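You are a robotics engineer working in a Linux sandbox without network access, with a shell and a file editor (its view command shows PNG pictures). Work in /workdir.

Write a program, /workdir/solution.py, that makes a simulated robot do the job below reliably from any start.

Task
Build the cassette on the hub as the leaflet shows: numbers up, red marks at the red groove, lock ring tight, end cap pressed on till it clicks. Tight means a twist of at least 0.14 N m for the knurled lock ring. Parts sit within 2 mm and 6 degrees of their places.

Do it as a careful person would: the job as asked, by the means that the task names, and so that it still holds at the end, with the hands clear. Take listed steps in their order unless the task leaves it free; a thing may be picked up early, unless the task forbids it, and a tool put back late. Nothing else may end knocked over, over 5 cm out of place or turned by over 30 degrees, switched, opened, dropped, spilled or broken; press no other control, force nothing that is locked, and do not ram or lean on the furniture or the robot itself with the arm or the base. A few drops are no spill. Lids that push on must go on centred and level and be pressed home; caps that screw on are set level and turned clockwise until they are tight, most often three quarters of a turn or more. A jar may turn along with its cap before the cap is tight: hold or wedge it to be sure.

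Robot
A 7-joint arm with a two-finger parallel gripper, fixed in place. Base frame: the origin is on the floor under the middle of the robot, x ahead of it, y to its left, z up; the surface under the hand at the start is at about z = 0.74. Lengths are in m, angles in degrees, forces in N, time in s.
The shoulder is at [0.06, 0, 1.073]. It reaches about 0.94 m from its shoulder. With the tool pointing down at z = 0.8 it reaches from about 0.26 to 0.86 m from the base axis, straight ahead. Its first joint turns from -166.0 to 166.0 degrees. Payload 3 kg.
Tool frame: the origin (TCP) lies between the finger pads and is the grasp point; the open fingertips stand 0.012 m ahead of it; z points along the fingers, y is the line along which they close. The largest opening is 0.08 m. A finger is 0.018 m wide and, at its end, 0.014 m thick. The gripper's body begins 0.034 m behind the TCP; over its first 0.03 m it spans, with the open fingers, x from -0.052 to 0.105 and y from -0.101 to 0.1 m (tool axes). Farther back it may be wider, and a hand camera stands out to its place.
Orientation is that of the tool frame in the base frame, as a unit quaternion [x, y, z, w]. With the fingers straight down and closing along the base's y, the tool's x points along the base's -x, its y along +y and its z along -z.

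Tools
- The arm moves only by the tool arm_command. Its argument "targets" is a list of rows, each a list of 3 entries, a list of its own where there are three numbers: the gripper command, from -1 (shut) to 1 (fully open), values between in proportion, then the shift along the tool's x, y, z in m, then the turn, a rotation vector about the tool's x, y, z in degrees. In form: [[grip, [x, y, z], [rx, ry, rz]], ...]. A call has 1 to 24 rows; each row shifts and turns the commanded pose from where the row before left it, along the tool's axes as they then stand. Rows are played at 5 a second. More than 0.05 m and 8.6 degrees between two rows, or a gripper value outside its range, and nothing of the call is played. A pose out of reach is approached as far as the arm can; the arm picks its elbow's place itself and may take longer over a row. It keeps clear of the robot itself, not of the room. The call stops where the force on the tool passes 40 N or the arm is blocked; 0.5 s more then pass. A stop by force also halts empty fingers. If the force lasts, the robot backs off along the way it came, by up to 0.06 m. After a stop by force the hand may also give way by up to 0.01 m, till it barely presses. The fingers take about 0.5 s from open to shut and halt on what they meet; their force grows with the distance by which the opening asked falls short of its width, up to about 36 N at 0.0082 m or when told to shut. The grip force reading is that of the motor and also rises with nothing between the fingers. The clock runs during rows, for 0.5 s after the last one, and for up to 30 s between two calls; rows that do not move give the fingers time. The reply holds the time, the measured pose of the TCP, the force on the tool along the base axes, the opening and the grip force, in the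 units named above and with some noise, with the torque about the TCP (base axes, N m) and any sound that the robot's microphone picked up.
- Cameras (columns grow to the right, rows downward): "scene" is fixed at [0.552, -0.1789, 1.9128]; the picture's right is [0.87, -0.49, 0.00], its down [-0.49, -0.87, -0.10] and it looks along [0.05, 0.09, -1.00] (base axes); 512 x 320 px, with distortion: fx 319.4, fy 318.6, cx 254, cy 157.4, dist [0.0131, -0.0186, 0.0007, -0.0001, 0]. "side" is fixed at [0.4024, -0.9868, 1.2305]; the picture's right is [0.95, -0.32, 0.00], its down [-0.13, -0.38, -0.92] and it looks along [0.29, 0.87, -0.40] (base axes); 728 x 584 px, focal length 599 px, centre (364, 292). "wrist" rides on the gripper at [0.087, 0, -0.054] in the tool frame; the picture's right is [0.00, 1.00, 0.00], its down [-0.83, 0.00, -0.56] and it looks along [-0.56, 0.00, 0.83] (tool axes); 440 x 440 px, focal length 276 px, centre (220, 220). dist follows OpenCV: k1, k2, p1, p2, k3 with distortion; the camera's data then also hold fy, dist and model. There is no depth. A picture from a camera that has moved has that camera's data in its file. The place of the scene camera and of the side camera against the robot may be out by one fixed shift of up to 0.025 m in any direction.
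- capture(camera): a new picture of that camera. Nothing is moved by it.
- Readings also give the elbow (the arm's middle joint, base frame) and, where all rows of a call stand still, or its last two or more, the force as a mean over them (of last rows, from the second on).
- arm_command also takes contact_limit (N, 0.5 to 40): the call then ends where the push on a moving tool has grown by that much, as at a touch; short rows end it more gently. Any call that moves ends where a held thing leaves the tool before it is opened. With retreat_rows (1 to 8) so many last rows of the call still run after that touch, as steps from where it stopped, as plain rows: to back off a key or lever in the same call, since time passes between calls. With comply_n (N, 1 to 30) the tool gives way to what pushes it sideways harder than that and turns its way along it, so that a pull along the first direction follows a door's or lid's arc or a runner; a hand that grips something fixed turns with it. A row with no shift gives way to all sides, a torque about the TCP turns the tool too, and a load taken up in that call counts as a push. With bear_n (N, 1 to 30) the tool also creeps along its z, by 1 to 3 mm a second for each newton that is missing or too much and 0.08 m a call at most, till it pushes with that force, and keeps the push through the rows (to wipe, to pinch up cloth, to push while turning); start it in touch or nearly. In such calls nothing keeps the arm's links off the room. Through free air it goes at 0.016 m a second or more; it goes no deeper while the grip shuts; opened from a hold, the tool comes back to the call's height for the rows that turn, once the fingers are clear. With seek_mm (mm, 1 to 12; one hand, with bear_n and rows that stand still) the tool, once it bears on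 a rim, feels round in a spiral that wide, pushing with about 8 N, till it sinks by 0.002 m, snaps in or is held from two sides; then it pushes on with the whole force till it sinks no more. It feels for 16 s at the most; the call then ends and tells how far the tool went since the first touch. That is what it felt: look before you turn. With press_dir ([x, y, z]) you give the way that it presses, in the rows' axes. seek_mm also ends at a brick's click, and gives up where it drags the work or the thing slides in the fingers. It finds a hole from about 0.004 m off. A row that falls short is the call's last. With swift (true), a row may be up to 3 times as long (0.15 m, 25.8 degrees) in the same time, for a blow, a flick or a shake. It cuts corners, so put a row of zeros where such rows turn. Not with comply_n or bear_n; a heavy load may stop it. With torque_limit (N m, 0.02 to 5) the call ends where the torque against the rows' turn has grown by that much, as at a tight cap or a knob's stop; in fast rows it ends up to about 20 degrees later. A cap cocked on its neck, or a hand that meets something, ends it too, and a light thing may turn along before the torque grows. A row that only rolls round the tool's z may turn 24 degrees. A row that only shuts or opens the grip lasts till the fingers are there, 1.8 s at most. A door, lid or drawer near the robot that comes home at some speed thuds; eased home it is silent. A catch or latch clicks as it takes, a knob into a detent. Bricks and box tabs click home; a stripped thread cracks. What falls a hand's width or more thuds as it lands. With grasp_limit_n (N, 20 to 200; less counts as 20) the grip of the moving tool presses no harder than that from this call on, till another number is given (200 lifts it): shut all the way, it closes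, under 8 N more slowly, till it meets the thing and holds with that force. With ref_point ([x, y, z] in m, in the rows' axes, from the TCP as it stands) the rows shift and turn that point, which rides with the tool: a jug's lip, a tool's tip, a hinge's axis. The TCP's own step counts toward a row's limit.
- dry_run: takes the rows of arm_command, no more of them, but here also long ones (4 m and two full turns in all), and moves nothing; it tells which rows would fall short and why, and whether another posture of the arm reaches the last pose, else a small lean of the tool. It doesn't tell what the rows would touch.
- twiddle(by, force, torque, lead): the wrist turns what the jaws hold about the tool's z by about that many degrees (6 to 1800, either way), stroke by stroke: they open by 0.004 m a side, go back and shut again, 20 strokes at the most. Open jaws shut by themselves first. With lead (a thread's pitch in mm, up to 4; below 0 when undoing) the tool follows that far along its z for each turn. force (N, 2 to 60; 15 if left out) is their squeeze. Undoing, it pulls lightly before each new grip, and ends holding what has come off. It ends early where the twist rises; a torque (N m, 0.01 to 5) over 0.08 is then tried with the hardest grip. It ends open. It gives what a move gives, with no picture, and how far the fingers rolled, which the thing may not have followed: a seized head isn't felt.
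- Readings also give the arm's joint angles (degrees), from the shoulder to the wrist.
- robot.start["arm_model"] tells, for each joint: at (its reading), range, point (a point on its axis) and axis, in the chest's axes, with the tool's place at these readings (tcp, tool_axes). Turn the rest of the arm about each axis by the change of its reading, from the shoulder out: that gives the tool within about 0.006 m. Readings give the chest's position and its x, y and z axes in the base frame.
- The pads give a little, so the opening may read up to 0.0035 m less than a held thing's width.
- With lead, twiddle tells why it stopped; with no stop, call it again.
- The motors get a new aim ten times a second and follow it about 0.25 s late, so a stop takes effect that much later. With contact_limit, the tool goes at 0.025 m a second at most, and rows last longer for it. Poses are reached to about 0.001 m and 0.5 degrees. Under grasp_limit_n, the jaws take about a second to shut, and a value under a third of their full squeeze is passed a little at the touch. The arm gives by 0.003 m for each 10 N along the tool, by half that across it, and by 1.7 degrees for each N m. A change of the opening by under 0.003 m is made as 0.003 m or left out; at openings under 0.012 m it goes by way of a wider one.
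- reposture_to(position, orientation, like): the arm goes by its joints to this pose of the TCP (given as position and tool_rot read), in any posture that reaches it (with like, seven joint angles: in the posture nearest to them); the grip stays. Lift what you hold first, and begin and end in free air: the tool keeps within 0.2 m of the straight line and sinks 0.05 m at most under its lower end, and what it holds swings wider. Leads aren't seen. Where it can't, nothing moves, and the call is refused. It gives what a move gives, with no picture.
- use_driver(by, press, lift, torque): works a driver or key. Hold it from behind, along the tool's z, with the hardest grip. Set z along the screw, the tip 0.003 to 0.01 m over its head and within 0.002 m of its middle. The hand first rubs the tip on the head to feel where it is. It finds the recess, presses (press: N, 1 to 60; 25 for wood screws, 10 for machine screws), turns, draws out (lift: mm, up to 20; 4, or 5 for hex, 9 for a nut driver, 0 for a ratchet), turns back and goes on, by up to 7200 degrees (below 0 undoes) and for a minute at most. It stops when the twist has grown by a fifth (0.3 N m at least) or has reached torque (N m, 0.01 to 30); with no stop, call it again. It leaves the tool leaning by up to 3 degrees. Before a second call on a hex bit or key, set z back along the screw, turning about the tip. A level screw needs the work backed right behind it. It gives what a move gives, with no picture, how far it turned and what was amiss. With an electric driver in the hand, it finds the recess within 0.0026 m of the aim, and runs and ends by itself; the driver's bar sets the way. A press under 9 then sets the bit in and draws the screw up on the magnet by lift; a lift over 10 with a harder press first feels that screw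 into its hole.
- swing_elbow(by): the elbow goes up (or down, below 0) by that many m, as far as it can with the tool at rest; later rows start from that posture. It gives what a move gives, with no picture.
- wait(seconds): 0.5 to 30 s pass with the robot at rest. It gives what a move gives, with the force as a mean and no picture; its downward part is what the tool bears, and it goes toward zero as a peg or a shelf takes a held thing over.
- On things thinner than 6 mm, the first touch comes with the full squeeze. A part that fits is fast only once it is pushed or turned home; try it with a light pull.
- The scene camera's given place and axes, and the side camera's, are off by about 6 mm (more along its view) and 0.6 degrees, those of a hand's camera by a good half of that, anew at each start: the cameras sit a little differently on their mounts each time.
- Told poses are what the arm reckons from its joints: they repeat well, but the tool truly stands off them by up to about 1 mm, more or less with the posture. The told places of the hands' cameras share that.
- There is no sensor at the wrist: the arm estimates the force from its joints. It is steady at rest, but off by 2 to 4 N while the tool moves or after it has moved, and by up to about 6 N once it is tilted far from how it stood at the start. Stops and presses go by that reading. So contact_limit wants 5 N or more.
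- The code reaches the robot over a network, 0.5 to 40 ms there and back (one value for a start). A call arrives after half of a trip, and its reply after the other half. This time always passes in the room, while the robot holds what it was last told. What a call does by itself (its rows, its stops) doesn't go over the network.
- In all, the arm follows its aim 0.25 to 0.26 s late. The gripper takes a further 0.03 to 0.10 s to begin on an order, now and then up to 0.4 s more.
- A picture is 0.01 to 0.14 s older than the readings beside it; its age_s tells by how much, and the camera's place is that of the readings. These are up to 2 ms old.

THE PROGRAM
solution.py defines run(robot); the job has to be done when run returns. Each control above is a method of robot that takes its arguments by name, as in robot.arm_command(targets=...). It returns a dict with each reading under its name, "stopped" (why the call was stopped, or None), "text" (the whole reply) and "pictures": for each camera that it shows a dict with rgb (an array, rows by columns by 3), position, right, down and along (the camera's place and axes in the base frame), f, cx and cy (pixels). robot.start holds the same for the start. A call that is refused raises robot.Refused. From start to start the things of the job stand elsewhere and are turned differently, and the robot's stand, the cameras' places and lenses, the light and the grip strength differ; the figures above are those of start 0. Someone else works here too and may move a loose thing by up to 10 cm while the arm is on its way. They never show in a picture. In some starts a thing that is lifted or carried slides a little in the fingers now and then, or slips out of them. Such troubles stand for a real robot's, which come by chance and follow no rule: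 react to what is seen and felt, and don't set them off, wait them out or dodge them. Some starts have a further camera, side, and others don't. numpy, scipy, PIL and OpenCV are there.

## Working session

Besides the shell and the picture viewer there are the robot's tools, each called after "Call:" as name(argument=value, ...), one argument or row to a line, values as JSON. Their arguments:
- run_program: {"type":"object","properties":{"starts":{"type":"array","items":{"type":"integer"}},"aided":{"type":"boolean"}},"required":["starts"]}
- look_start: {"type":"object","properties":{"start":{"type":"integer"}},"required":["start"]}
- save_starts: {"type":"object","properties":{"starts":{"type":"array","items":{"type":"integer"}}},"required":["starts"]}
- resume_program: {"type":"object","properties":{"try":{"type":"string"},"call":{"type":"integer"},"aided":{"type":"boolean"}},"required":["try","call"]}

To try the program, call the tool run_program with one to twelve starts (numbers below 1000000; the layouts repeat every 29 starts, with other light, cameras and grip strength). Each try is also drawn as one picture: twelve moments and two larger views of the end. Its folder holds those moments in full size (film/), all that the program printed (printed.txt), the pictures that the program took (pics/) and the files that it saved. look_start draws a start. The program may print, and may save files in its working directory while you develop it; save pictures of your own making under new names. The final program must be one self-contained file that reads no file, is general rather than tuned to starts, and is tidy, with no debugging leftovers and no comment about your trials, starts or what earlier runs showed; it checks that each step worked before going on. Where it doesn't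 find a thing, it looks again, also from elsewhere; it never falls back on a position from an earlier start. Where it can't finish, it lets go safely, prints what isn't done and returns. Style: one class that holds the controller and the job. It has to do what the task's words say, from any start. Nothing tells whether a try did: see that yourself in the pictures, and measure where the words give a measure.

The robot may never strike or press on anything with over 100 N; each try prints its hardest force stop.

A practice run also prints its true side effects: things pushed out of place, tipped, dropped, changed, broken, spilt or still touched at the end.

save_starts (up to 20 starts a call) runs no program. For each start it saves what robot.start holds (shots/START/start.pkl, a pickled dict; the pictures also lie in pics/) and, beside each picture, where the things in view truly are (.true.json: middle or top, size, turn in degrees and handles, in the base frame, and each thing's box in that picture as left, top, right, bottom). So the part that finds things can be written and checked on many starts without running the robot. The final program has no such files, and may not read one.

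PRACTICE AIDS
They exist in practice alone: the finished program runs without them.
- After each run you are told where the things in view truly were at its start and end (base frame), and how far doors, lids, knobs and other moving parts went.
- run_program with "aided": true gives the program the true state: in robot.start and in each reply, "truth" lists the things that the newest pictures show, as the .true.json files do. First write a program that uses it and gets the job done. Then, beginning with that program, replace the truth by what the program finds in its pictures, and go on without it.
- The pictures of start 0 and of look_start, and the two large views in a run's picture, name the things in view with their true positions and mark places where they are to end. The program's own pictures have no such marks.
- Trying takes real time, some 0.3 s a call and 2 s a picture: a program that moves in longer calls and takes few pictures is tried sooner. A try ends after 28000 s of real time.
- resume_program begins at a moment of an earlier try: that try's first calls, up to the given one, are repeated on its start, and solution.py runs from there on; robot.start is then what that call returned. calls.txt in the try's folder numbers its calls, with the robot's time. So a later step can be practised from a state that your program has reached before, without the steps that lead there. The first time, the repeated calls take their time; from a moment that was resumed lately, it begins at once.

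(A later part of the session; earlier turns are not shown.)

```bash
cd /workdir && cat src/a_geo.py src/b_pic.py src/c_out.py
```

```text
"""Builds the 12-32 cassette on its hub, guided by the wrist camera.

Lengths are in millimetres and angles in degrees; poses are 4 x 4 matrices.
A part's frame lies in the middle of its top face, with x towards its red mark.
The hub's frame lies in the middle of the splined body's rim, with x towards the red groove.
"""
from itertools import product
from types import SimpleNamespace as Record

import cv2
import numpy as np
from scipy.ndimage import maximum_filter1d
from scipy.spatial.transform import Rotation

X, Y, Z = np.eye(3)
inv = np.linalg.inv
norm = np.linalg.norm


# ---------------------------------------------------------------- poses

def pose_of(rotation, place=(0, 0, 0)):
    pose = np.eye(4)
    pose[:3, :3], pose[:3, 3] = rotation, place
    return pose


def shift(x=0.0, y=0.0, z=0.0):
    return pose_of(np.eye(3), (x, y, z))


def turn(axis, angle=1.0):
    """A turn about an axis; without an angle, the axis is a rotation vector in degrees."""
    return pose_of(cv2.Rodrigues(np.radians(np.multiply(axis, angle), dtype=float))[0])


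def turn_vector(pose):
    return Rotation.from_matrix(pose[:3, :3]).as_rotvec(degrees=True)


def apply(pose, points):
    return np.asarray(points, float) @ pose[:3, :3].T + pose[:3, 3]


def heading(vector):
    return np.degrees(np.arctan2(vector[1], vector[0]))


def lean(pose):
    """How far the pose's z stands from upright."""
    return np.degrees(np.arccos(min(pose[2, 2], 1.0)))


def wrap(angle):
    return (angle + 180) % 360 - 180


def level(place, yaw=0.0):
    return shift(*place) @ turn(Z, yaw)


def at_height(pose, z):
    return shift(z=z - pose[2, 3]) @ pose


def hand(yaw, pitch):
    """Fingers down; the hand leans by pitch towards yaw, and the camera stands on the other side."""
    return turn(Z, yaw) @ turn(Y, 180 + pitch)


def pitch_for(up):
    """The hand's pitch at which a direction in the tool's axes points up."""
    return heading((-up[2], up[0]))


def between(start, goal, step, step_angle):
    """Poses along the straight way from start to goal, the goal included."""
    way, swing = goal[:3, 3] - start[:3, 3], turn_vector(inv(start) @ goal)
    count = int(max(1, np.ceil(norm(way) / step), np.ceil(norm(swing) / step_angle)))
    return [shift(*way * share) @ start @ turn(swing, share) for share in np.arange(1, count + 1) / count]


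# ---------------------------------------------------------------- pictures

CAMERA_MOUNT = shift(86.6, 0, -54.2) @ turn(Y, -34.22) @ turn(Z, 90)

# One finger in the tool's axes, with y counted from its pad: the blocks that hide the view, and its clear edges.
FINGER_BLOCKS = [np.array([[x, y, z] for x in (-10, 10) for y in (-1.5, 15.5) for z in (-7, 12.5)]),
                 np.array([[x, y, z] for x in (-11, 11) for y, z in ((7, -5), (17, -5), (8, -34), (35, -34))])]
FINGER_EDGES = np.array([[8.8, 2.0, 9.6, 9.14, 13.0, 9.71], [8.7, 9.24, 8.51, 8.9, 9.2, -3.95],
                         [8.63, 14.39, 8.44, 8.98, 14.35, -4.01], [7.99, 7.93, -5.64, -6.5, 7.92, -5.61],
                         [-8.27, 6.49, -5.53, -8.04, 0.82, -5.5], [8.96, 16.38, -6.78, 9.91, 22.78, -17.88],
                         [9.17, 8.59, -7.15, 9.98, 16.43, -20.4], [-9.22, 8.7, -7.12, -9.62, 13.9, -16.44]])


def make_picture(shot, tool, opening, mount=CAMERA_MOUNT):
    """A wrist picture, placed by the tool's reading and the camera's calibrated mount."""
    tones = cv2.GaussianBlur(np.sqrt(shot['rgb'].astype(np.float32)), (0, 0), 0.7)
    picture = Record(tones=tones, opening=opening, tool=tool, camera=tool @ mount, focal=shot['f'],
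                     centre=np.array([shot['cx'], shot['cy']]), white=np.percentile(tones, 99.5))
    free = np.zeros(tones.shape[:2], np.uint8)
    free[3:-3, 3:-3] = 1
    for side in (1, -1):
        for block in FINGER_BLOCKS:
            corners = project(picture, apply(tool, (block + Y * opening / 2) * [1, side, 1]))
            cv2.fillConvexPoly(free, cv2.convexHull(corners.round().astype(np.int32)), 0)
    picture.free = free
    return picture


def project(picture, points):
    seen = apply(inv(picture.camera), points)
    return seen[..., :2] / np.maximum(seen[..., 2:], 1) * picture.focal + picture.centre


def on_plane(picture, pixel, z):
    """The point at height z that a pixel shows."""
    ray = picture.camera[:3, :3] @ [*(np.asarray(pixel) - picture.centre) / picture.focal, 1]
    return picture.camera[:3, 3] + ray * (z - picture.camera[2, 3]) / ray[2]


def middle_of(picture, z):
    """The level plane at height z, from the point in the middle of the picture."""
    return level(on_plane(picture, picture.centre, z))


def sample(image, pixels, mode=cv2.INTER_LINEAR):
    grid = pixels.reshape(-1, pixels.shape[-2], 2).astype(np.float32)
    return cv2.remap(image, grid, None, mode).reshape(pixels.shape[:-1] + image.shape[2:])


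def in_sight(picture, pixels):
    return sample(picture.free, pixels, cv2.INTER_NEAREST) > 0


def grain_of(tones):
    """For each pixel, twice the direction of its edge as a vector that is long where the edge is clear."""
    dx, dy = (cv2.Sobel(tones, cv2.CV_32F, *order, scale=1 / 8) for order in ((1, 0), (0, 1)))
    xx, xy, yy = (cv2.GaussianBlur((a * b).sum(2), (0, 0), 0.6) for a, b in ((dx, dx), (dx, dy), (dy, dy)))
    return np.dstack([xx - yy, 2 * xy]) / (xx + yy + 0.15)[..., None]


def outline_pixels(picture, outline, poses):
    """Where an outline shows at one or many poses, and its normals there."""
    rotation, place = np.swapaxes(poses[..., :3, :3], -1, -2), poses[..., None, :3, 3]
    points = outline[:, :3] @ rotation + place
    pixels = project(picture, points)
    along = project(picture, points + 0.1 * outline[:, 3:] @ rotation) - pixels
    along /= norm(along, axis=-1, keepdims=True) + 1e-9
    return points, pixels, along[..., ::-1] * [1, -1]


def agreement(picture, outline, poses):
    """How well the picture's edges run along an outline at each pose: 0 by chance, 1 at best."""
    if not hasattr(picture, 'grain'):
        picture.grain = grain_of(picture.tones)
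    _, pixels, normals = outline_pixels(picture, outline, np.asarray(poses))
    grain, seen = sample(picture.grain, pixels), in_sight(picture, pixels)
    nx, ny = normals[..., 0], normals[..., 1]
    match = grain[..., 0] * (nx * nx - ny * ny) + grain[..., 1] * 2 * nx * ny
    return (match * seen).sum(-1) / np.maximum(seen.sum(-1), 0.5 * len(outline))


def agreements(picture, outline, poses):
    return np.concatenate([agreement(picture, outline, poses[i:i + 1000]) for i in range(0, len(poses), 1000)])


def best_pose(picture, outline, poses):
    poses = np.reshape(poses, (-1, 4, 4))
    return poses[agreements(picture, outline, poses).argmax()]


def around(pose, reach, step):
    """The pose shifted over a level grid."""
    steps = np.arange(-reach, reach + step / 2, step)
    return np.array([shift(x, y) for x in steps for y in steps]) @ pose


def nearest_edges(picture, pixels, normals, window):
    """The distance along each normal to the likeliest edge within the window, and its weight."""
    steps = np.arange(-window - 1, window + 1.01, 0.5)
    profile = sample(picture.tones, pixels[:, None] + normals[:, None] * steps[:, None], cv2.INTER_CUBIC)
    slope = norm(profile[:, 2:] - profile[:, :-2], axis=2)
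    before, here, after, steps = slope[:, :-2], slope[:, 1:-1], slope[:, 2:], steps[2:-2]
    merit = here * (here >= after) * (here > before) * np.exp(-0.5 * (steps / window) ** 2)
    pick = np.arange(len(pixels)), merit.argmax(1)
    bend = np.minimum(before[pick] - 2 * here[pick] + after[pick], -1e-6)
    found = (merit[pick] > 0.3) & in_sight(picture, pixels)
    distance = steps[pick[1]] + 0.25 * (before[pick] - after[pick]) / bend
    return distance * found, np.minimum(here[pick], 1) * found


def fit(views, pose, play, windows=(3, 2, 1.5)):
    """Refines a pose on the edges of (picture, outline) pairs.

    play says how far it may be off along, and about, its own axes.
    """
    start, change = pose, np.zeros(6)
    axes = np.kron(np.eye(2), pose[:3, :3])
    stiffness = axes @ np.diag(0.5 / np.square(play)) @ axes.T
    scale = np.array([1, 1, 1, *np.radians([1, 1, 1])])
    for window in windows:
        slopes, gaps, weights = [], [], []
        for picture, outline in views:
            points, pixels, normals = outline_pixels(picture, outline, pose)
            gap, weight = nearest_edges(picture, pixels, normals, window)
            slope = np.stack([((project(picture, points + 0.1 * axis) - pixels) * normals).sum(1) * 10
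                              for axis in (X, Y, Z)], 1)
            slopes.append(np.hstack([slope, np.cross(points - pose[:3, 3], slope)]) * scale)
            gaps.append(gap)
            weights.append(weight)
        slope, gap, weight = np.vstack(slopes), np.concatenate(gaps), np.concatenate(weights) ** 2
        gap = gap + slope @ change
        for softness in (2, 1, 0.6, 0.4, 0.4, 0.4):
            trust = weight / (1 + ((gap - slope @ change) / softness) ** 2)
            change = np.linalg.solve(slope.T * trust @ slope + stiffness, slope.T * trust @ gap)
        pose = pose_of(turn(change[3:])[:3, :3] @ start[:3, :3], start[:3, 3] + change[:3])
    return pose


# ---------------------------------------------------------------- outlines: rows of a point and the edge's direction

def circle(radius, z=0.0, count=40, angles=None):
    a = np.radians(np.linspace(0, 360, count, endpoint=False) if angles is None else angles)
    return np.stack([radius * np.cos(a), radius * np.sin(a), 0 * a + z, -np.sin(a), np.cos(a), 0 * a], 1)


def segment(start, end, count):
    way = np.subtract(end, start)
    return np.hstack([np.linspace(start, end, count), np.tile(way / norm(way), (count, 1))])


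def turned(outline, angles):
    """Copies of an outline, turned about z by each of the angles."""
    return np.vstack([apply(turn(Z, a), np.reshape(outline, (-1, 3))).reshape(-1, 6) for a in angles])


def windows_outline(inner, outer, half_spoke):
    """The six windows between the spokes."""
    count = int((outer - inner) / 4) + 1
    sides = [segment((inner + 1.6, y, 0), (outer - 2, y, 0), count) for y in (half_spoke, -half_spoke)]
    arcs = [circle(inner, angles=(22, 30, 38)), circle(outer, angles=np.linspace(14, 46, 6))]
    return turned(np.vstack(sides + arcs), range(0, 360, 60))


def teeth_outline(teeth, tip):
    tooth = [[tip, 0, 0, 0, 1, 0], [tip - 1, 1.85, 0, -0.91, 0.41, 0], [tip - 1, -1.85, 0, 0.91, 0.41, 0],
             [tip - 4, 3.35, 0, -0.9, 0.44, 0], [tip - 4, -3.35, 0, 0.9, 0.44, 0],
             *circle(tip - 5.6, angles=[180 / teeth])]
    return turned(np.array(tooth), 90 + 360 * np.arange(teeth) / teeth)


def fingers_outline(opening):
    finger = np.vstack([segment(edge[:3], edge[3:], 6) for edge in FINGER_EDGES])
    finger[:, 1] += opening / 2
    return np.vstack([finger, finger * [1, -1, 1, 1, -1, 1]])


def crossing(outline, eye, z):
    """Where the lines from an outline's points to the eye pass the height z."""
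    points = outline[:, :3]
    return (points + (eye - points) * ((z - points[:, 2]) / (eye[2] - points[:, 2]))[:, None])[:, :2]


def past_body(outline, eye, depth):
    """Which points of a part that sits so deep on the hub are not hidden by the splined body."""
    return np.all([norm(crossing(outline, eye, z), axis=1) > 16.6 for z in np.linspace(0.1, depth, 6)], 0)


def flanks(radius, low, high, eye):
    """The two straight edges that an upright cylinder shows to an eye beside it."""
    if norm(eye[:2]) < 2.5 * radius:
        return np.zeros((0, 6))
    spread = np.degrees(np.arccos(radius / norm(eye[:2])))
    return turned(segment((radius, 0, low), (radius, 0, high), int((high - low) / 2) + 2),
                  heading(eye) + np.array([spread, -spread]))


def tube_outline(outer, inner, height, eye):
    """The edges of a tube under z = 0; of a low one only those that stand against the background."""
    near, far = (0, -height) if eye[2] > -height / 2 else (-height, 0)
    rim, bore = circle(outer, far), circle(inner, far)
    wall_shows, bore_shows = rim[:, :2] @ eye[:2] > outer ** 2, bore[:, :2] @ eye[:2] < inner ** 2
    edges = [rim[wall_shows], bore[bore_shows & (norm(crossing(bore, eye, near), axis=1) < inner)]]
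    if height < 5:
        return np.vstack(edges + [circle(outer, near)[~wall_shows], circle(inner, near)[~bore_shows]])
    return np.vstack([edges[0], circle(outer, near), circle(inner, near), flanks(outer, 1 - height, -1, eye)])


def hub_outline(picture, hub, part=None):
    """What shows of the hub's rim, shoulder and axle; through the bore alone where a part is over them."""
    eye = apply(inv(hub), picture.camera[:3, 3])
    low = np.vstack([circle(14.65, 0, 48), circle(16.15, 0, 48), circle(9.05, 2.2, 32)])
    for radius, z in [(9.7, 2.6)] + [(7.7, z) for z in np.linspace(2.8, 14.5, 8)]:
        low = low[(low[:, 2] > z - 0.5) | (norm(crossing(low, eye, z), axis=1) > radius)]
    chamfer = circle(7.3, 13.1, 24)
    edges = np.vstack([low, circle(6.05, 14.8, 24), chamfer[norm(crossing(chamfer, eye, 14.8), axis=1) > 6.7],
                       flanks(7.3, 5, 12.5, eye)])
    if part is not None:
        middle = apply(inv(hub), part[:3, 3])
        for z in (middle[2], middle[2] - 2):
            edges = edges[(edges[:, 2] > z + 1) | (norm(crossing(edges, eye, z) - middle[:2], axis=1) < 16)]
    return edges


# ---------------------------------------------------------------- colours, from tones that are roots of the pixel values

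def redness(tones):
    return (tones[..., 0] - tones[..., 1:].max(-1)) / (tones.mean(-1) + 2)


def blueness(tones):
    return (tones[..., 2] - tones[..., :2].max(-1)) / (tones.mean(-1) + 2)


def yellowness(tones):
    return (tones[..., :2].min(-1) - tones[..., 2]) / (tones.mean(-1) + 2)


def tones_at(picture, pose, points):
    return sample(picture.tones, project(picture, apply(pose, points)))
```

```bash
cd /workdir && cat src/d_parts.py src/e_find.py src/f_arm.py
```

```text
# ---------------------------------------------------------------- the parts

TABLE = 740.0           # nominal heights; every one is measured again before it is used
BOARD = TABLE + 10
ON_PEG = TABLE + 26
HUB_RIM = TABLE + 149.5
LOW_CORNER = np.array([-9.0, 0, 12])  # of a fingertip, when the hand leans


def leaning_grip(angle, reach, depth, pitch=30):
    """A tool pose in a part's frame that dips the fingertips' low corners under its top face.

    Held so, a part can be set on the hub with the fingers clear of the stack, and the camera looks down its bore.
    """
    return turn(Z, angle) @ shift(reach, 0, -depth) @ hand(0, pitch) @ shift(*-LOW_CORNER)


def depth_of(grip):
    return -apply(grip, [LOW_CORNER, LOW_CORNER * [-1, 1, 1]])[:, 2].min()


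def rim_grips(angles, thickness=1.8):
    """(drawback, tool pose) across a flat part, which lies as near the middle of the pads as each depth allows.

    The shallow ones are for a part that lies flat on something; upright fingers take it best.
    """
    kinds = [(drawback, pitch, depth) for drawback, pitch in ((0, 30), (0.3, 43)) for depth in (13, 11, 7.2, 6.2)]
    kinds += [(1.2, 2, 6.2), (1.5, 57, 6.2)]
    kinds += [(drawback, pitch, thickness + 0.7) for drawback, pitch in ((0, 2), (0.9, 30), (1.3, 43), (1.8, 57))]
    grips = []
    for drawback, pitch, depth in kinds:
        sin, cos, up = np.sin(np.radians(pitch)), np.cos(np.radians(pitch)), depth - 1
        reach = max(1, min((9 - up * sin) / cos, (up * cos - min(2.3, 0.6 * up)) / sin))
        grips += [(drawback + 18 / (depth + 3), leaning_grip(angle, reach, depth, pitch)) for angle in angles]
    return grips


def spoke_grips(inner, depth):
    """(drawback, tool pose) that pinch a spoke outside this radius: deep, or down to what the part lies on."""
    out = depth * np.sqrt(3)
    kinds = [(0, out, depth, 30), (1.2, out, 2.5, heading((out, 2))), (1.8, 6, 2.5, 30), (2, 6, 2.5, 43)]
    return [(drawback, leaning_grip(angle, inner + out, *rest))
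            for drawback, out, *rest in kinds for angle in range(0, 360, 60)]


def side_grips(depth, middle, pad):
    """(drawback, tool pose) with the pads on both sides of a tall round part; the first is upright.

    Those for a part that has toppled bring this point of the pads to the part's middle.
    """
    kinds = [(0, depth, 0, 8.5 * Z)] + [(1.5, min(depth, 5), pitch, 8.5 * Z) for pitch in (-10, -20, 15, 30, 42)]
    kinds += [(3, middle, pitch, np.array(pad)) for pitch in (-150, -135, -110, -90, -60, -45, 70, 90)]
    return [(drawback, shift(z=-down) @ hand(angle, pitch) @ shift(*-point))
            for drawback, down, pitch, point in kinds for angle in range(0, 360, 15)]


def make_part(name, radius, rim, **traits):
    """A part; the traits that need a word:

    width: what the jaws read when they hold it; opening, squeeze: what is asked of them before and then.
    least: how well a picture has to match it; rights_from: the lean from which it settles upright by itself.
    """
    usual = dict(outline=rim, tube=None, teeth=0, round=False, count=1, thickness=1.8, lies_at=ON_PEG, pinched=False,
                 band=radius - 2, colour=lambda band, beside: True, least=0.45, slack=1.5, slide=None, rights_from=55)
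    part = Record(name=name, radius=radius, rim=rim, **{**usual, **traits})
    part.squeeze = traits.get('squeeze', max(part.width - (15 if part.teeth else 7), 0))
    part.tall = part.thickness > 5
    return part


def sprocket(teeth, **traits):
    tip = 6.35 / np.sin(np.pi / teeth) + 2.1
    rim = teeth_outline(teeth, tip)
    outline = np.vstack([rim, windows_outline(21.9, tip - 11.8, 3.8)]) if teeth >= 18 else rim
    return make_part(f'{teeth}T sprocket', tip, rim, outline=outline, teeth=teeth, **traits)


def by_spoke(inner, depth):
    return dict(grips=spoke_grips(inner, depth), width=6, opening=13, pinched=True, squeeze=0)


def round_part(name, outer, inner, height, **traits):
    return make_part(name, outer, np.vstack([circle(outer), circle(inner)]), round=True, tube=(outer, inner, height),
                     band=(outer + inner) / 2, least=0.55, **{'thickness': height, **traits})


GUARD = make_part('spoke guard', 70.5, circle(70.5, 0, 60), **{**by_spoke(29.6, 6), 'width': 10.6, 'opening': 19},
                  outline=np.vstack([circle(70.5, 0, 60), windows_outline(28.3, 51.3, 6.2)]))
SHIM = round_part('gold shim', 21.4, 17.6, 1.8, width=41.8, opening=52, grips=rim_grips(range(0, 360, 20)),
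                  colour=lambda band, beside: yellowness(band) > 0.17 and redness(band) < 0.25)
SPACER = round_part('spacer', 21.45, 17.6, 2.25, width=41.2, opening=52, count=7,
                    grips=rim_grips(range(0, 360, 20), 2.25),
                    colour=lambda band, beside: (band.mean() < 0.75 * beside and np.ptp(band) < 0.36 * band.mean()
                                                 and yellowness(band) < 0.17 and blueness(band) < 0.1))
SPROCKETS = [sprocket(32, **by_spoke(23.4, 8)), sprocket(29, **by_spoke(23.4, 7)), sprocket(26, **by_spoke(23.3, 5.5)),
             sprocket(23, **by_spoke(22.7, 3.5)),
             sprocket(20, width=6, opening=10, pinched=True, squeeze=0, slack=0.6, slide=(1, 0, -0.6),
                      grips=[(0, leaning_grip(angle, 23, 2, 40)) for angle in range(0, 360, 60)]),
             sprocket(18, width=73.6, opening=80, grips=rim_grips(range(15, 360, 30))),
             sprocket(16, width=66.2, opening=78, grips=rim_grips(range(10, 360, 20))),
             sprocket(14, width=58.1, opening=70, grips=rim_grips(range(10, 360, 20))),
             sprocket(12, width=50.4, opening=62, grips=rim_grips(range(10, 360, 20), 3), thickness=4.1,
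                      lies_at=ON_PEG + 2.3)]
LOCK_RING = round_part('lock ring', 19.7, 10.95, 7.3, width=37.1, opening=50, thickness=13.6, lies_at=TABLE + 13.6,
                       grips=side_grips(3.5, 3.7, (-6.5, 0, 10)),
                       colour=lambda band, beside: blueness(band) > 0.12)
END_CAP = round_part('end cap', 10, 7.4, 20.5, width=19.2, opening=34, lies_at=TABLE + 20.5, rights_from=23,
                     grips=side_grips(6.5, 10.2, (0, 0, 8)), colour=lambda band, beside: redness(band) > 0.18)
HUB = make_part('hub', 16.2, np.vstack([circle(16.15), circle(14.65), circle(9.05)]), round=True, count=8, width=0)


def release_height(part):
    """Where its top face stands over the hub's rim when the splines have taken it."""
    return 1.0 if part.thickness > 4 else -2.2


def leaflet():
    """The parts in their order, each with the height of its top face over the hub's rim."""
    steps, top = [(GUARD, -38.8), (SHIM, -35.8)], -35.8
    stack = [part for each in SPROCKETS[:-2] for part in (each, SPACER)] + SPROCKETS[-2:]
    for part in stack:
        top += part.thickness
        steps.append((part, top))
    return steps + [(LOCK_RING, 9.3), (END_CAP, 23.2)]


# ---------------------------------------------------------------- finding things

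def calibrate(pictures):
    """The camera's true mount, from where the fingers show in pictures with different openings."""
    views = [(Record(**{**vars(p), 'camera': CAMERA_MOUNT, 'free': np.pad(p.free[6:-6, 6:-6] | 1, 6)}),
              fingers_outline(p.opening)) for p in pictures]
    tries = CAMERA_MOUNT @ np.concatenate([around(shift(z=z), 10, 0.8) for z in range(-20, 21, 2)]) @ inv(CAMERA_MOUNT)
    scores = np.mean([agreements(picture, outline, tries) for picture, outline in views], 0)
    fingers = fit(views, tries[scores.argmax()], (5, 5, 5, 0.1, 0.1, 0.1))
    return inv(fingers) @ CAMERA_MOUNT, np.mean([agreement(*view, fingers) for view in views])


def edges_of(part, pose, picture):
    """The outline that a part shows in a picture."""
    if part.tube is None:
        return part.outline
    eye = apply(inv(pose), picture.camera[:3, 3])
    edges = tube_outline(*part.tube, eye)
    if part is LOCK_RING and eye[2] < -part.thickness:
        thread = [circle(radius, -part.thickness) for radius in (14.6, part.tube[1])]
        return np.vstack([edges[norm(edges[:, :2], axis=1) > 15], *thread])
    return edges


def refine(pictures, part, pose, play, windows=(3, 2, 1.5)):
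    return fit([(picture, edges_of(part, pose, picture)) for picture in pictures], pose, play, windows)


def match(pictures, part, pose):
    return np.mean([agreement(picture, edges_of(part, pose, picture), pose) for picture in pictures])


def candidates(picture, part, plane, reach, count, finest=0.8):
    """(score, pose) where the part's rim matches best on a pose's xy plane, within reach of its origin."""
    scale = max(0.8, finest, (picture.camera - plane)[2, 3] / picture.focal * 0.8)
    steps = np.arange(-reach - part.radius, reach + part.radius, scale)
    grid = np.dstack(np.broadcast_arrays(steps[None], steps[:, None], 0))
    pixels = project(picture, apply(plane, grid))
    grain = grain_of(sample(picture.tones, pixels)) * in_sight(picture, pixels)[..., None]
    half = int(part.radius / scale) + 2
    yaws = np.arange(8) * 45 / part.teeth if part.teeth else [0]
    scores = []
    for yaw in yaws:
        rim = turned(part.rim, [yaw])
        column, row = (rim[:, :2] / scale + half).round().astype(int).T
        kernel = np.zeros((2 * half + 1, 2 * half + 1, 2), np.float32)
        np.add.at(kernel, (row, column), np.stack([rim[:, 4] ** 2 - rim[:, 3] ** 2, -2 * rim[:, 3] * rim[:, 4]], 1))
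        scores.append(sum(cv2.filter2D(grain[..., i], -1, kernel[..., i], borderType=cv2.BORDER_CONSTANT)
                          for i in (0, 1)) / len(rim))
    best = np.max(scores, 0) * (norm(grid, axis=2) < reach)
    peaks = np.argwhere((best == cv2.dilate(best, np.ones((11, 11)))) & (best > 0.12))
    peaks = sorted(map(tuple, peaks), key=lambda peak: -best[peak])[:count]
    return [(best[peak], plane @ level(grid[peak], yaws[np.argmax([score[peak] for score in scores])]))
            for peak in peaks]


def mark_redness(picture, pose):
    """How red the place of a sprocket's mark shows."""
    return redness(tones_at(picture, pose, [[r, y, 0] for r in (19.3, 20.3) for y in (-0.5, 0.5)])).mean()


def shows_mark(picture, part, pose):
    return max(mark_redness(picture, pose @ turn(Z, 360 * tooth / part.teeth)) for tooth in range(part.teeth)) > 0.22


def turn_to_mark(picture, part, pose):
    """Among the turns that map the rim onto itself, the one that also fits the spokes and the red mark."""
    angles = np.arange(part.teeth) * 360 / part.teeth if part.teeth else np.arange(0, 60, 1.5)
    poses = np.array([pose @ turn(Z, angle) for angle in angles])
    scores = agreement(picture, part.outline, poses)
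    if part.teeth:
        scores += 3 * np.array([mark_redness(picture, each) for each in poses])
    return poses[scores.argmax()]


def has_colour(picture, part, pose, shown=slice(None)):
    if part is HUB:
        return np.mean(blueness(tones_at(picture, pose, circle(42, TABLE + 8 - HUB_RIM)[:, :3])) > 0.04) > 0.45
    band, inside, outside = (np.median(tones_at(picture, pose, circle(radius)[shown, :3]), 0)
                             for radius in (part.band, part.band - 7, part.radius + 4))
    return part.colour(band, max(inside.mean(), outside.mean(), 0.78 * picture.white))


def find(picture, part, plane, reach):
    """Every sighting of the part lying on a pose's xy plane, within reach of its origin; the best first."""
    found = []
    for _, pose in candidates(picture, part, plane, reach, part.count * 2 + 4):
        pose = fit([(picture, part.rim)], pose, (3, 3, 1, 0.01, 0.01, 3), (2, 1.5))
        if not part.round:
            pose = turn_to_mark(picture, part, pose)
        pose = refine([picture], part, pose, (2, 2, 1, 0.01, 0.01, 2), (1.5,))
        score = match([picture], part, pose)
        if score > part.least and has_colour(picture, part, pose):
            found.append(Record(part=part, pose=pose, score=score, picture=picture, upturned=False))
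    return sorted(found, key=lambda seen: -seen.score)


def tilted(part, place, steepest):
    """Planes through a place at the tilts that a fallen part may have; closer together for a large part."""
    step = min(9, 430 / part.radius)
    return [shift(*place) @ turn((i, j, 0), step) for i in range(-11, 12) for j in range(-11, 12)
            if np.hypot(i, j) * step < steepest]


def hunches(picture, part, planes, reach, count):
    """Rough poses that a fallen part may have on or near the planes, the likeliest first."""
    poses, pixels = [], []
    found = [each for plane in planes for each in candidates(picture, part, plane, reach, count)]
    for score, pose in sorted(found, key=lambda each: -each[0]):
        pixel = project(picture, pose[:3, 3])
        if score > (0.36 if part.round else 0.3) and all(norm(pixel - other) > 7 for other in pixels):
            poses.append(fit([(picture, part.rim)], pose, (3, 3, 5, 8, 8, 3)))
            pixels.append(pixel)
    return poses[:count]


def patches(picture, part, z):
    """The middle pixels of patches with the colour of the lock ring or end cap and about its size at this height."""
    coloured = part.colour(picture.tones, None) & (picture.free > 0)
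    stats = cv2.connectedComponentsWithStats(coloured.astype(np.uint8))[2][1:]
    size = stats[:, 4] / (2 * part.radius * picture.focal / (picture.camera[2, 3] - z)) ** 2
    return [stats[i, :2] + (stats[i, 2:4] - 1) / 2 for i in np.argsort(abs(np.log(size / 0.7))) if 0.15 < size[i] < 3]


def tumbled(pictures, part, place):
    """Poses of the lock ring or end cap, pointing every way from where the pictures place its colour."""
    across, eyes = [], [picture.camera[:3, 3] for picture in pictures]
    for picture, eye in zip(pictures, eyes):
        rays = [on_plane(picture, pixel, place[2]) - eye for pixel in patches(picture, part, place[2])]
        if not rays:
            return []
        ray = min(rays, key=lambda ray: norm(eye + ray - place))
        across.append(np.eye(3) - np.outer(ray, ray) / (ray @ ray))
    middle = np.linalg.solve(sum(across) + 1e-6 * np.eye(3), sum(each @ eye for each, eye in zip(across, eyes)))
    return [level(middle, yaw) @ turn(Y, tilt) @ shift(z=part.thickness / 2)
            for tilt in range(0, 181 if part is LOCK_RING else 91, 18)
            for yaw in np.arange(0, 360, 20 / (np.sin(np.radians(tilt)) + 0.01))]


def settle(pictures, part, place, spread=0):
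    """The part's pose at any tilt, near a place or up to spread over or under it, from close pictures."""
    def merit(pose):
        """Upside down, the lock ring shows the edges of an upright one too, so that case is given the edge."""
        coloured = any(has_colour(picture, part, pose) for picture in pictures)
        return match(pictures, part, pose) * coloured + 0.08 * (lean(pose) > 120)

    play, windows = (3, 3, 4, 8, 8, 3), (5, 4, 3, 2, 1.5)
    poses = [level(place)] + [refine(pictures, part, refine(pictures, part, pose, play, (7, 6, 5)), play, windows)
                              for pose in (tumbled(pictures, part, place) if part.tall else [])]
    for lifts, steepest in (((-7, 7), 41), (np.arange(-spread - 8, spread + 9, 8), 66)):
        for picture in pictures:
            ray = (place - picture.camera[:3, 3]) / (place - picture.camera[:3, 3])[2] if not spread else Z
            found = [each for z in lifts for plane in tilted(part, place + ray * z, steepest)
                     for each in candidates(picture, part, plane, 14, 1, part.radius / 42)]
            for _, pose in sorted(found, key=lambda each: -each[0])[:4]:
                pose = fit([(picture, part.rim)], pose, play, (4, 3, 2))
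                pose = refine([picture], part, pose if part.round else turn_to_mark(picture, part, pose), play)
                poses.append(refine(pictures, part, pose, play, windows))
        if max(map(merit, poses)) > part.least + 0.08:
            break
    return max(poses, key=merit)


def is_toppled(seen):
    return seen.upturned or seen.part.tall and lean(seen.pose) > 45


def pitch_to_right(seen, held):
    """The hand's pitch at which a part that has this pose in the tool stands the right way up."""
    return pitch_for(held[:3, 2] * (-1 if seen.upturned else 1))


def sort_out(sightings, apart=22):
    """Gives each place to the part that matches it best, the best first."""
    kept = []
    for seen in sorted(sightings, key=lambda seen: -seen.score - 0.3 * (not seen.part.round)):
        if all(norm(seen.pose[:2, 3] - other.pose[:2, 3]) > apart for other in kept):
            kept.append(seen)
    return kept


def hub_in(picture, hub, part=None, reach=1.8):
    """The hub as this picture places it: the arm's own errors differ a little from posture to posture."""
    hub = best_pose(picture, hub_outline(picture, hub, part), around(hub, reach, 0.3))
    return fit([(picture, hub_outline(picture, hub, part))], hub, (2, 2, 0.05, 0.01, 0.01, 0.01), (1.5, 1, 1))


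def shows_seated(picture, part, hub, top):
    """Whether the part shows level and centred on the hub, at the height of its seat."""
    seat = (hub_in(picture, hub) if top < 0 else hub) @ shift(z=top)
    eye, outline = apply(inv(seat), picture.camera[:3, 3]), edges_of(part, seat, picture)
    shown = slice(None)
    if top < 0 and part.round:
        shown = past_body(circle(part.band), eye, -top)
        if shown.sum() < 16 or part is SPACER and mark_redness(picture, seat @ shift(z=-part.thickness)) > 0.28:
            return False
        outline = outline[past_body(outline, eye, -top) & (norm(outline[:, :2], axis=1) > part.band)]
    tries = [around(seat @ turn(Z, angle), 1.2, 0.3) for angle in (range(0, 60, 2) if part is GUARD else [0])]
    pose = fit([(picture, outline)], best_pose(picture, outline, tries), (1.5, 1.5, 1 if part.round else 4, 0.5, 0.5, 2))
    off, score = (inv(seat) @ pose)[:3, 3], agreement(picture, outline, pose)
    print('    seat', off.round(1), turn_vector(inv(seat) @ pose).round(1), 'sc %.2f' % score, has_colour(picture, part, pose, shown))  #D
    centred = norm(off[:2]) < (1.6 if top < 1 else 2.6) and -3.5 < off[2] < 2.2
    return score > (0.42 if part.round else 0.36) and centred and has_colour(picture, part, pose, shown)


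def groove_angle(picture, hub):
    """The heading of the red groove on the side of the splined body that faces the camera, and how red it is."""
    angles = heading(picture.camera[:3, 3] - hub[:3, 3]) + np.arange(-70, 70.1, 0.5)
    wall = np.array([circle(16.3, z, angles=angles)[:, :3] for z in np.arange(-30, -4)]) + hub[:3, 3]
    red = np.median(redness(sample(picture.tones, project(picture, wall))), 0)
    groove = (red > (red.max() + np.median(red)) / 2) & (abs(angles - angles[red.argmax()]) < 30)
    return angles[groove].mean(), red.max() - np.median(red)


def hue_of(tones):
    return tones / (tones.mean(-1, keepdims=True) + 1e-3)


def bare(picture, points, table_hue):
    """Which of the points show as bare table."""
    pixels = project(picture, points)
    return (norm(hue_of(sample(picture.tones, pixels)) - table_hue, axis=-1) < 0.11) & in_sight(picture, pixels)


# ---------------------------------------------------------------- the arm's reach and the hand's bulk

def box(xs, ys, zs):
    axes = [np.linspace(low, high, int((high - low) / 14) + 2) for low, high in (xs, ys, zs)]
    return np.stack(np.meshgrid(*axes), -1).reshape(-1, 3)


HAND_BODY = np.vstack([box((-22, 22), (-102, 102), (-65, -34)), box((-32, 32), (-102, 102), (-100, -65)),
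                       box((-52, -30), (-25, 25), (-85, -45)), box((30, 80), (-6, 6), (-90, -75)),
                       apply(CAMERA_MOUNT, box((-13, 13), (-13, 13), (-28, -2))),
                       box((-32, 32), (-92, 92), (-135, -100)),
                       *[circle(radius, z)[:, :3] for radius, z in ((48, -100), (48, -125), (55, -150), (75, -185))]])
FINGER = np.vstack([box((-9, 9), (0, 14), (-5, 12)), FINGER_BLOCKS[1]])
HUB_BULK = [(36, -115), (28, -40), (16.4, 0), (9.7, 2.6), (7.5, 15)]  # cylinders: radius, and top over the rim


def fingers(*openings):
    return np.vstack([(FINGER + Y * opening / 2) * [1, side, 1] for opening in openings for side in (1, -1)])


def clearance(points, obstacles):
    """The least gap between points and upright cylinders, which are given as rows of x, y, radius and top."""
    beside = norm(points[:, None, :2] - obstacles[:, :2], axis=2) - obstacles[:, 2]
    return np.maximum(beside, points[:, 2:] - obstacles[:, 3]).min()


def forward(arm, joints):
    """The tool's pose at these joint angles, and its Jacobian (metres and radians)."""
    pose, axes, points = np.eye(4), [], []
    for axis, point, change in zip(arm.axes, arm.points, joints - arm.at):
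        axes.append(pose[:3, :3] @ axis)
        points.append(apply(pose, point))
        joint = turn(axis, change)
        joint[:3, 3] = point - joint[:3, :3] @ point
        pose = pose @ joint
    tool = pose @ arm.tool
    return tool, np.vstack([np.cross(axes, (tool[:3, 3] - points) / 1000).T, np.transpose(axes)])


def posture(arm, tool):
    """(strain, joint angles) of the easiest elbow-up posture for a tool pose; the strain is infinite out of reach."""
    azimuth = heading(tool[:3, 3] - arm.points[0])
    roll = azimuth - heading(-tool[:3, 0])
    low, high = arm.range.T
    best = np.inf, None
    for twist, bend in ((0, 50), (0, -20), (70, 25), (-70, 25)):
        joints = np.array([azimuth, 30, 0, 105, twist, bend, roll - 0.8 * twist])
        for _ in range(30):
            now, jacobian = forward(arm, joints)
            error = np.r_[(tool - now)[:3, 3] / 1000, np.radians(turn_vector(tool @ inv(now)))]
            if norm(error) < 3e-4:
                break
            jacobian[:, 2] = 0
            step = np.degrees(jacobian.T @ np.linalg.solve(jacobian @ jacobian.T + 1e-4 * np.eye(6), error))
            joints = joints + step * min(1, 20 / abs(step).max())
        else:
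            continue
        joints = wrap(joints - (low + high) / 2) + (low + high) / 2
        room = np.minimum(joints - low, high - joints)
        room[3] = min(room[3], joints[3] - 25)
        strain = (np.maximum(0, 1 - np.r_[room / 30, abs(joints[5]) / 25]) ** 2).sum() + 0.2 * (joints[4] / 90) ** 2
        if room.min() > 3 and strain < best[0]:
            best = strain, joints
    return best
```

```bash
cd /workdir && cat src/inject.txt src/z_dbg.py inj.sh mk.py res.py ev.py lg.sh vw.py dbg.py
```

```text
# practice only: let parts fall at random moments of their carry
_rng = np.random.default_rng(SEED)
_plan = {}
def _due(self):
    if not self.load: return False
    key = (self.done, self.load.part.name)
    if key not in _plan:
        _plan[key] = int(_rng.choice(WHEN)) if _rng.random() < RATE(self.load.part) else -1
    _plan[key] -= 1
    return _plan[key] == -1 and not _plan.__setitem__(key, -5)
def _drop(self):
    part = self.load.part
    c = (self.tool @ self.load.pose)[:3, 3]
    v = _rng.normal(size=2) * (0.5 if c[2] < 935 and self.from_hub(c) < 30 else 2.5 if c[2] < 800 else 6)
    way = (self.aim[:3, :3].T @ np.r_[v, 0]).round(1)
    print('    INJECT', part.name, c.round(), v.round(1))
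    g = min(1.0, (part.width + 4) / 40 - 1)
    self.robot.arm_command(targets=[[float(np.clip(self.asked / 40 - 1, -1, 1)), (way / 1000).tolist(), [0, 0, 0]]] + [[g, (way / 1000).tolist(), [0, 0, 0]]] * 2 + [[g, [0, 0, 0], [0, 0, 0]]] * 2)
    self.aim = self.aim @ shift(*3 * way)
    self.play([[[0, 0, 0], [0, 0, 0]]] * 3)
_move, _hop = CassetteBuilder.move, CassetteBuilder.hop
def _mv(self, *goals, **k):
    if len(goals) == 1 and _due(self):
        _move(self, between(self.aim, goals[0], norm((goals[0] - self.aim)[:3, 3]) / 9.99 + 1e-3, 90)[:int(_rng.integers(1, 10))][-1], **k)
        if self.load: _drop(self)
        return self.load is not None
    return _move(self, *goals, **k)
def _hp(self, goal, joints):
    if _due(self):
        j = np.array(self.reply['joint angles']); j = j + (joints - j) * _rng.uniform(0.1, 0.95)
        via = forward(self.arm, j)[0]
        _hop(self, at_height(via, max(via[2, 3], TRAVEL)), j)
        if self.load: _drop(self)
        return False
    return _hop(self, goal, joints)
CassetteBuilder.move, CassetteBuilder.hop = _mv, _hp
_run = run
def run(robot):
    global _rng
    _rng = np.random.default_rng([SEED, int(robot.start['pictures']['wrist']['rgb'].sum())])
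    _run(robot)


import pickle as _pk, sys as _sys, builtins as _b
_log = open('log.txt', 'w')
def print(*a, **k):
    _b.print(*a, **k, file=_log); _log.flush()
    if str(a[0]).startswith(('Stopped', 'The cassette')): _b.print(*a)
np.set_printoptions(suppress=True, linewidth=200)
_n = [0]
def _shoot(self):
    rep = self.robot.capture(camera='wrist')
    f = _sys._getframe(1)
    while f.f_code.co_name in ('look', 'look_at'): f = f.f_back
    name = 'c%03d_%02d_%s' % (_n[0], self.done, f.f_code.co_name); _n[0] += 1
    _pk.dump(dict(shot=rep['pictures']['wrist'], opening=self.opening, tool=self.tool, mount=self.mount, hub=self.hub, truth=rep.get('truth'), joints=self.reply['joint angles']), open(name + '.pkl', 'wb'))
    print('      [%s]' % name[:4], end='')
    return rep['pictures']['wrist'], self.tool, self.opening
CassetteBuilder.shoot = _shoot
#!/bin/sh
# usage: inj.sh seed 'rate lambda' 'when list'
cd /workdir && python3 mk.py && printf '\nSEED = %s\nRATE = lambda part: %s\nWHEN = %s\n' "$1" "$2" "$3" >> solution.py && cat src/inject.txt >> solution.py && python3 -c "compile(open('solution.py').read(),'s','exec')"
import sys,glob,re
final=len(sys.argv)>1 and sys.argv[1]=='final'
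s=''.join(open(f).read() for f in sorted(glob.glob('/workdir/src/[a-y]_*.py')))
if final:
    s=''.join(l for l in s.splitlines(True) if not l.rstrip().endswith('#D')).replace('Refused as e:','Refused:')
else: 
    open('/workdir/lib.py','w').write(s); s+=open('/workdir/src/z_dbg.py').read()
open('/workdir/solution.py','w').write(s); compile(s,'s','exec'); print(len(s.splitlines()),'lines')
# res.py RUN_startN:picture ... : debug solution that resumes from the state at those pictures (only that step, plus N more)
import sys,glob,re,os,pickle,subprocess
more=int(os.environ.get('MORE',0))
subprocess.run(['python3','mk.py'])
from dbg import *
import json
S={}
for a in sys.argv[1:]:
    run,i=a.split(':'); i=int(i); start=int(run.split('start')[1])
    f=glob.glob(f'runs/{run}/c{i:03d}_*.pkl')[0]; d=pickle.load(open(f,'rb')); done=int(f.split('/')[-1].split('_')[1])
    calls=[l.split() for l in open(f'runs/{run}/calls.txt')]; call=[int(c[0]) for c in calls if c[3]=='capture'][i]
    cache=f'tmp/state_{run}_{i}.pkl'
    if not os.path.exists(cache):
        class R: start=load(start%29)
        b=CassetteBuilder(R); b.hub=d['hub']; b.mount=d['mount']
        ps=[pic(run,k) for k in range(3)]; ps=[make_picture(p.d['shot'],p.tool,p.opening,b.mount) for p in ps]
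        b.table_hue=np.median([hue_of(p.tones[:300]) for p in ps],(0,1,2)); b.take_stock(ps)
        log=open(f'runs/{run}/log.txt').read(); log=log[:log.index('[c%03d]'%i)]
        hov=[np.array(list(map(float,m.split()))) for m in re.findall(r'hover \[(.*?)\]',log)]
        keep=[s for s in b.sightings if s.part.lies_at<ON_PEG or all(norm(h[:2]-s.pose[:2,3])>15 for h in hov)]
        pre=log.split('\n* ')[0]
        for s in keep:
            if s.part.lies_at<ON_PEG:
                z=[np.array(list(map(float,m.split()))) for m in re.findall(r'INSPECT.*?-> \[(.*?)\]',pre)]
                z=[q for q in z if abs(q[2]-s.part.lies_at)<3.4]
                if z: s.pose=level(z[-1])
        m=re.findall(r'(?:LOST [^\[]*|INSPECT.*?-> )\[(.*?)\]',log); last=np.array(list(map(float,m[-1].split())))
        pickle.dump(dict(hub=b.hub.tolist(),mount=b.mount.tolist(),hue=b.table_hue.tolist(),pegs=[p.tolist() for p in b.pegs],done=done,last=last.tolist(),
            sight=[(s.part.name,s.pose.tolist()) for s in keep],model=json.loads(json.dumps(R.start['arm_model'],default=lambda x:x.tolist())),tool=d['tool'][:3,3].tolist()),open(cache,'wb'))
    S[a]=pickle.load(open(cache,'rb')); print(run,'call',call-1,'done',done)
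open('solution.py','a').write('''
STATES = %r
def run(robot):
    S = min(STATES.values(), key=lambda s: norm(np.array(s['tool']) - 1000 * np.array(robot.start['position'])))
    robot.start['arm_model'] = S['model']
    b = CassetteBuilder(robot)
    P = {p.name: p for p, _ in b.steps}
    b.hub, b.mount, b.table_hue, b.pegs, b.done, b.last_at, b.rounds = np.array(S['hub']), np.array(S['mount']), np.array(S['hue']), [np.array(p) for p in S['pegs']], S['done'], np.array(S['last']), 1
    b.sightings = [Record(part=P[n], pose=np.array(p), score=1, picture=None, upturned=False) for n, p in S['sight']]
    b.asked = b.opening
    try:
        for part, top in b.steps[b.done:b.done + 1 + %d]:
            print('*', part.name, b.reply['clock'])
            (b.screw_on if part is LOCK_RING else b.press_on if part is END_CAP else b.stack)(part, top)
            b.done, b.last_at = b.done + 1, None
        print('The cassette step is done')
    except RuntimeError as e: print('Stopped', e)
    b.move(at_height(b.aim, max(b.aim[2, 3], TRAVEL + 40)))
''' % (S,more))
import re,sys,glob
# one line per part that had trouble
for f in sorted(sum([glob.glob(f'runs/{a}*/log.txt') for a in sys.argv[1].split(',')],[])):
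    last=int(sys.argv[2]) if len(sys.argv)>2 else 99
    blocks=re.split(r'^\* ',open(f).read(),flags=re.M); out=[]
    for b in blocks:
        L=b.splitlines(); ev=[]; trouble=False
        for l in L[1:]:
            c=re.findall(r'\[c(\d+)\]',l); c='c%d '%int(c[-1]) if c else ''; t=re.sub(r'\s*\[c\d+\]','',l).strip(); t=re.sub(r'\s+',' ',t).replace('[ ','[').replace('. ',' ').replace('.]',']')
            if t.startswith('INJECT'): ev.append('INJ'+re.search(r'\[.*?\]',t)[0]); trouble=True
            elif t.startswith('LOST') and not (ev and ev[-1].startswith('INJ')): ev.append('LOST'+re.search(r'\[.*?\]',t)[0]); trouble=True
            elif t.startswith('INSPECT') and trouble: e=c+'I'+t.split('->')[1].replace('lean ','l').replace('sc ','').replace(' True','').replace(' False','!'); ev.append(e)
            elif re.match('NOGRIP|NOTON|PUSH|PUTBACK|BLOCKED|not at|mark d|take f|no post|REFUSED|STAND|FLIP|DRAG',t): ev.append(c+t[:22].replace(' sprocket','')); trouble=True
            elif t.startswith('grip') and trouble: m=re.search(r'depth (\S+).*pitch (\d+)',t); ev.append('d%sp%s'%(m[1],m[2]) if m else 'g')
            elif t.startswith('STOP') and not re.search('changed by as much|left the tool|twist at',t): ev.append(t[:60]); trouble=True
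            elif t.startswith('Stopped'): ev.append('== '+t.split('.')[0][:45]); trouble=True
        dd=[]
        for e in ev:
            if not any(re.sub(r'[-\d.]','',e)==re.sub(r'[-\d.]','',x) for x in dd[-4:-2]) or len(dd)<7 or e.startswith('=='): dd.append(e)
        if trouble: out.append(f'{f[5:-8]} {L[0][:16].split()[0]}: '+' | '.join(dd[:14]+[x for x in dd[14:] if x.startswith('==')]))
    print('\n'.join(out[-last:]))
#!/bin/sh
# lg.sh run from to : log lines between two picture numbers
awk -v a=$2 -v b=$3 '{s=$0; while(match(s,/\[c[0-9]+\]/)){n=substr(s,RSTART+2,3)+0; s=substr(s,RSTART+RLENGTH)} if(n>=a&&n<=b)print}' /workdir/runs/$1/log.txt | sed 's/  */ /g; s/\[ /[/g; s/\. / /g; s/\.\]/]/g' | cut -c1-${4:-170}
import sys
from util import *
def ims(run,ids,crop=(40,420,30,410)):
    out=[];lab=[]
    for i in ids:
        f=glob.glob(f'/workdir/runs/{run}/c{int(i):03d}_*.pkl')[0]; d=pickle.load(open(f,'rb'))
        out.append(d['shot']['rgb'][crop[0]:crop[1],crop[2]:crop[3]]); lab.append(run[:3]+run[9:]+' '+f.split('/')[-1][:-4])
    return out,lab
if __name__=='__main__':
    I=[];L=[]; cols=4; sc=1; crop=(40,420,30,410)
    for a in sys.argv[1:]:
        if a.startswith('cols='): cols=int(a[5:]); continue
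        if a.startswith('sc='): sc=float(a[3:]); continue
        if a.startswith('crop='): crop=tuple(map(int,a[5:].split(','))); continue
        run,ids=a.split(':'); i,l=ims(run,ids.split(','),crop); I+=i;L+=l
    sheet('v',I,cols,sc,L)
from util import *
from lib import *
np.set_printoptions(precision=2,suppress=True,linewidth=200)
def pic(run,i):
    f=glob.glob(f'/workdir/runs/{run}/c{int(i):03d}_*.pkl')[0]; d=pickle.load(open(f,'rb'))
    sh=d['shot']; tool=d['tool'] if 'tool' in d else pose_of(Rotation.from_matrix(np.array([sh['right'],sh['down'],sh['along']]).T).as_matrix(),1000*np.array(sh['position']))@inv(CAMERA_MOUNT)
    p=make_picture(sh,tool,d['opening'],d['mount']); p.d=d; return p
def draw(p,outline,pose,im=None,k=2,col=(0,255,0)):
    im=cv2.resize(p.d['shot']['rgb'],None,fx=k,fy=k,interpolation=cv2.INTER_CUBIC) if im is None else im
    for u in outline_pixels(p,outline,pose)[1]: cv2.circle(im,tuple((((u+.5)*k-.5)*16).round().astype(int)),16,col,-1,cv2.LINE_AA,4)
    return im
```

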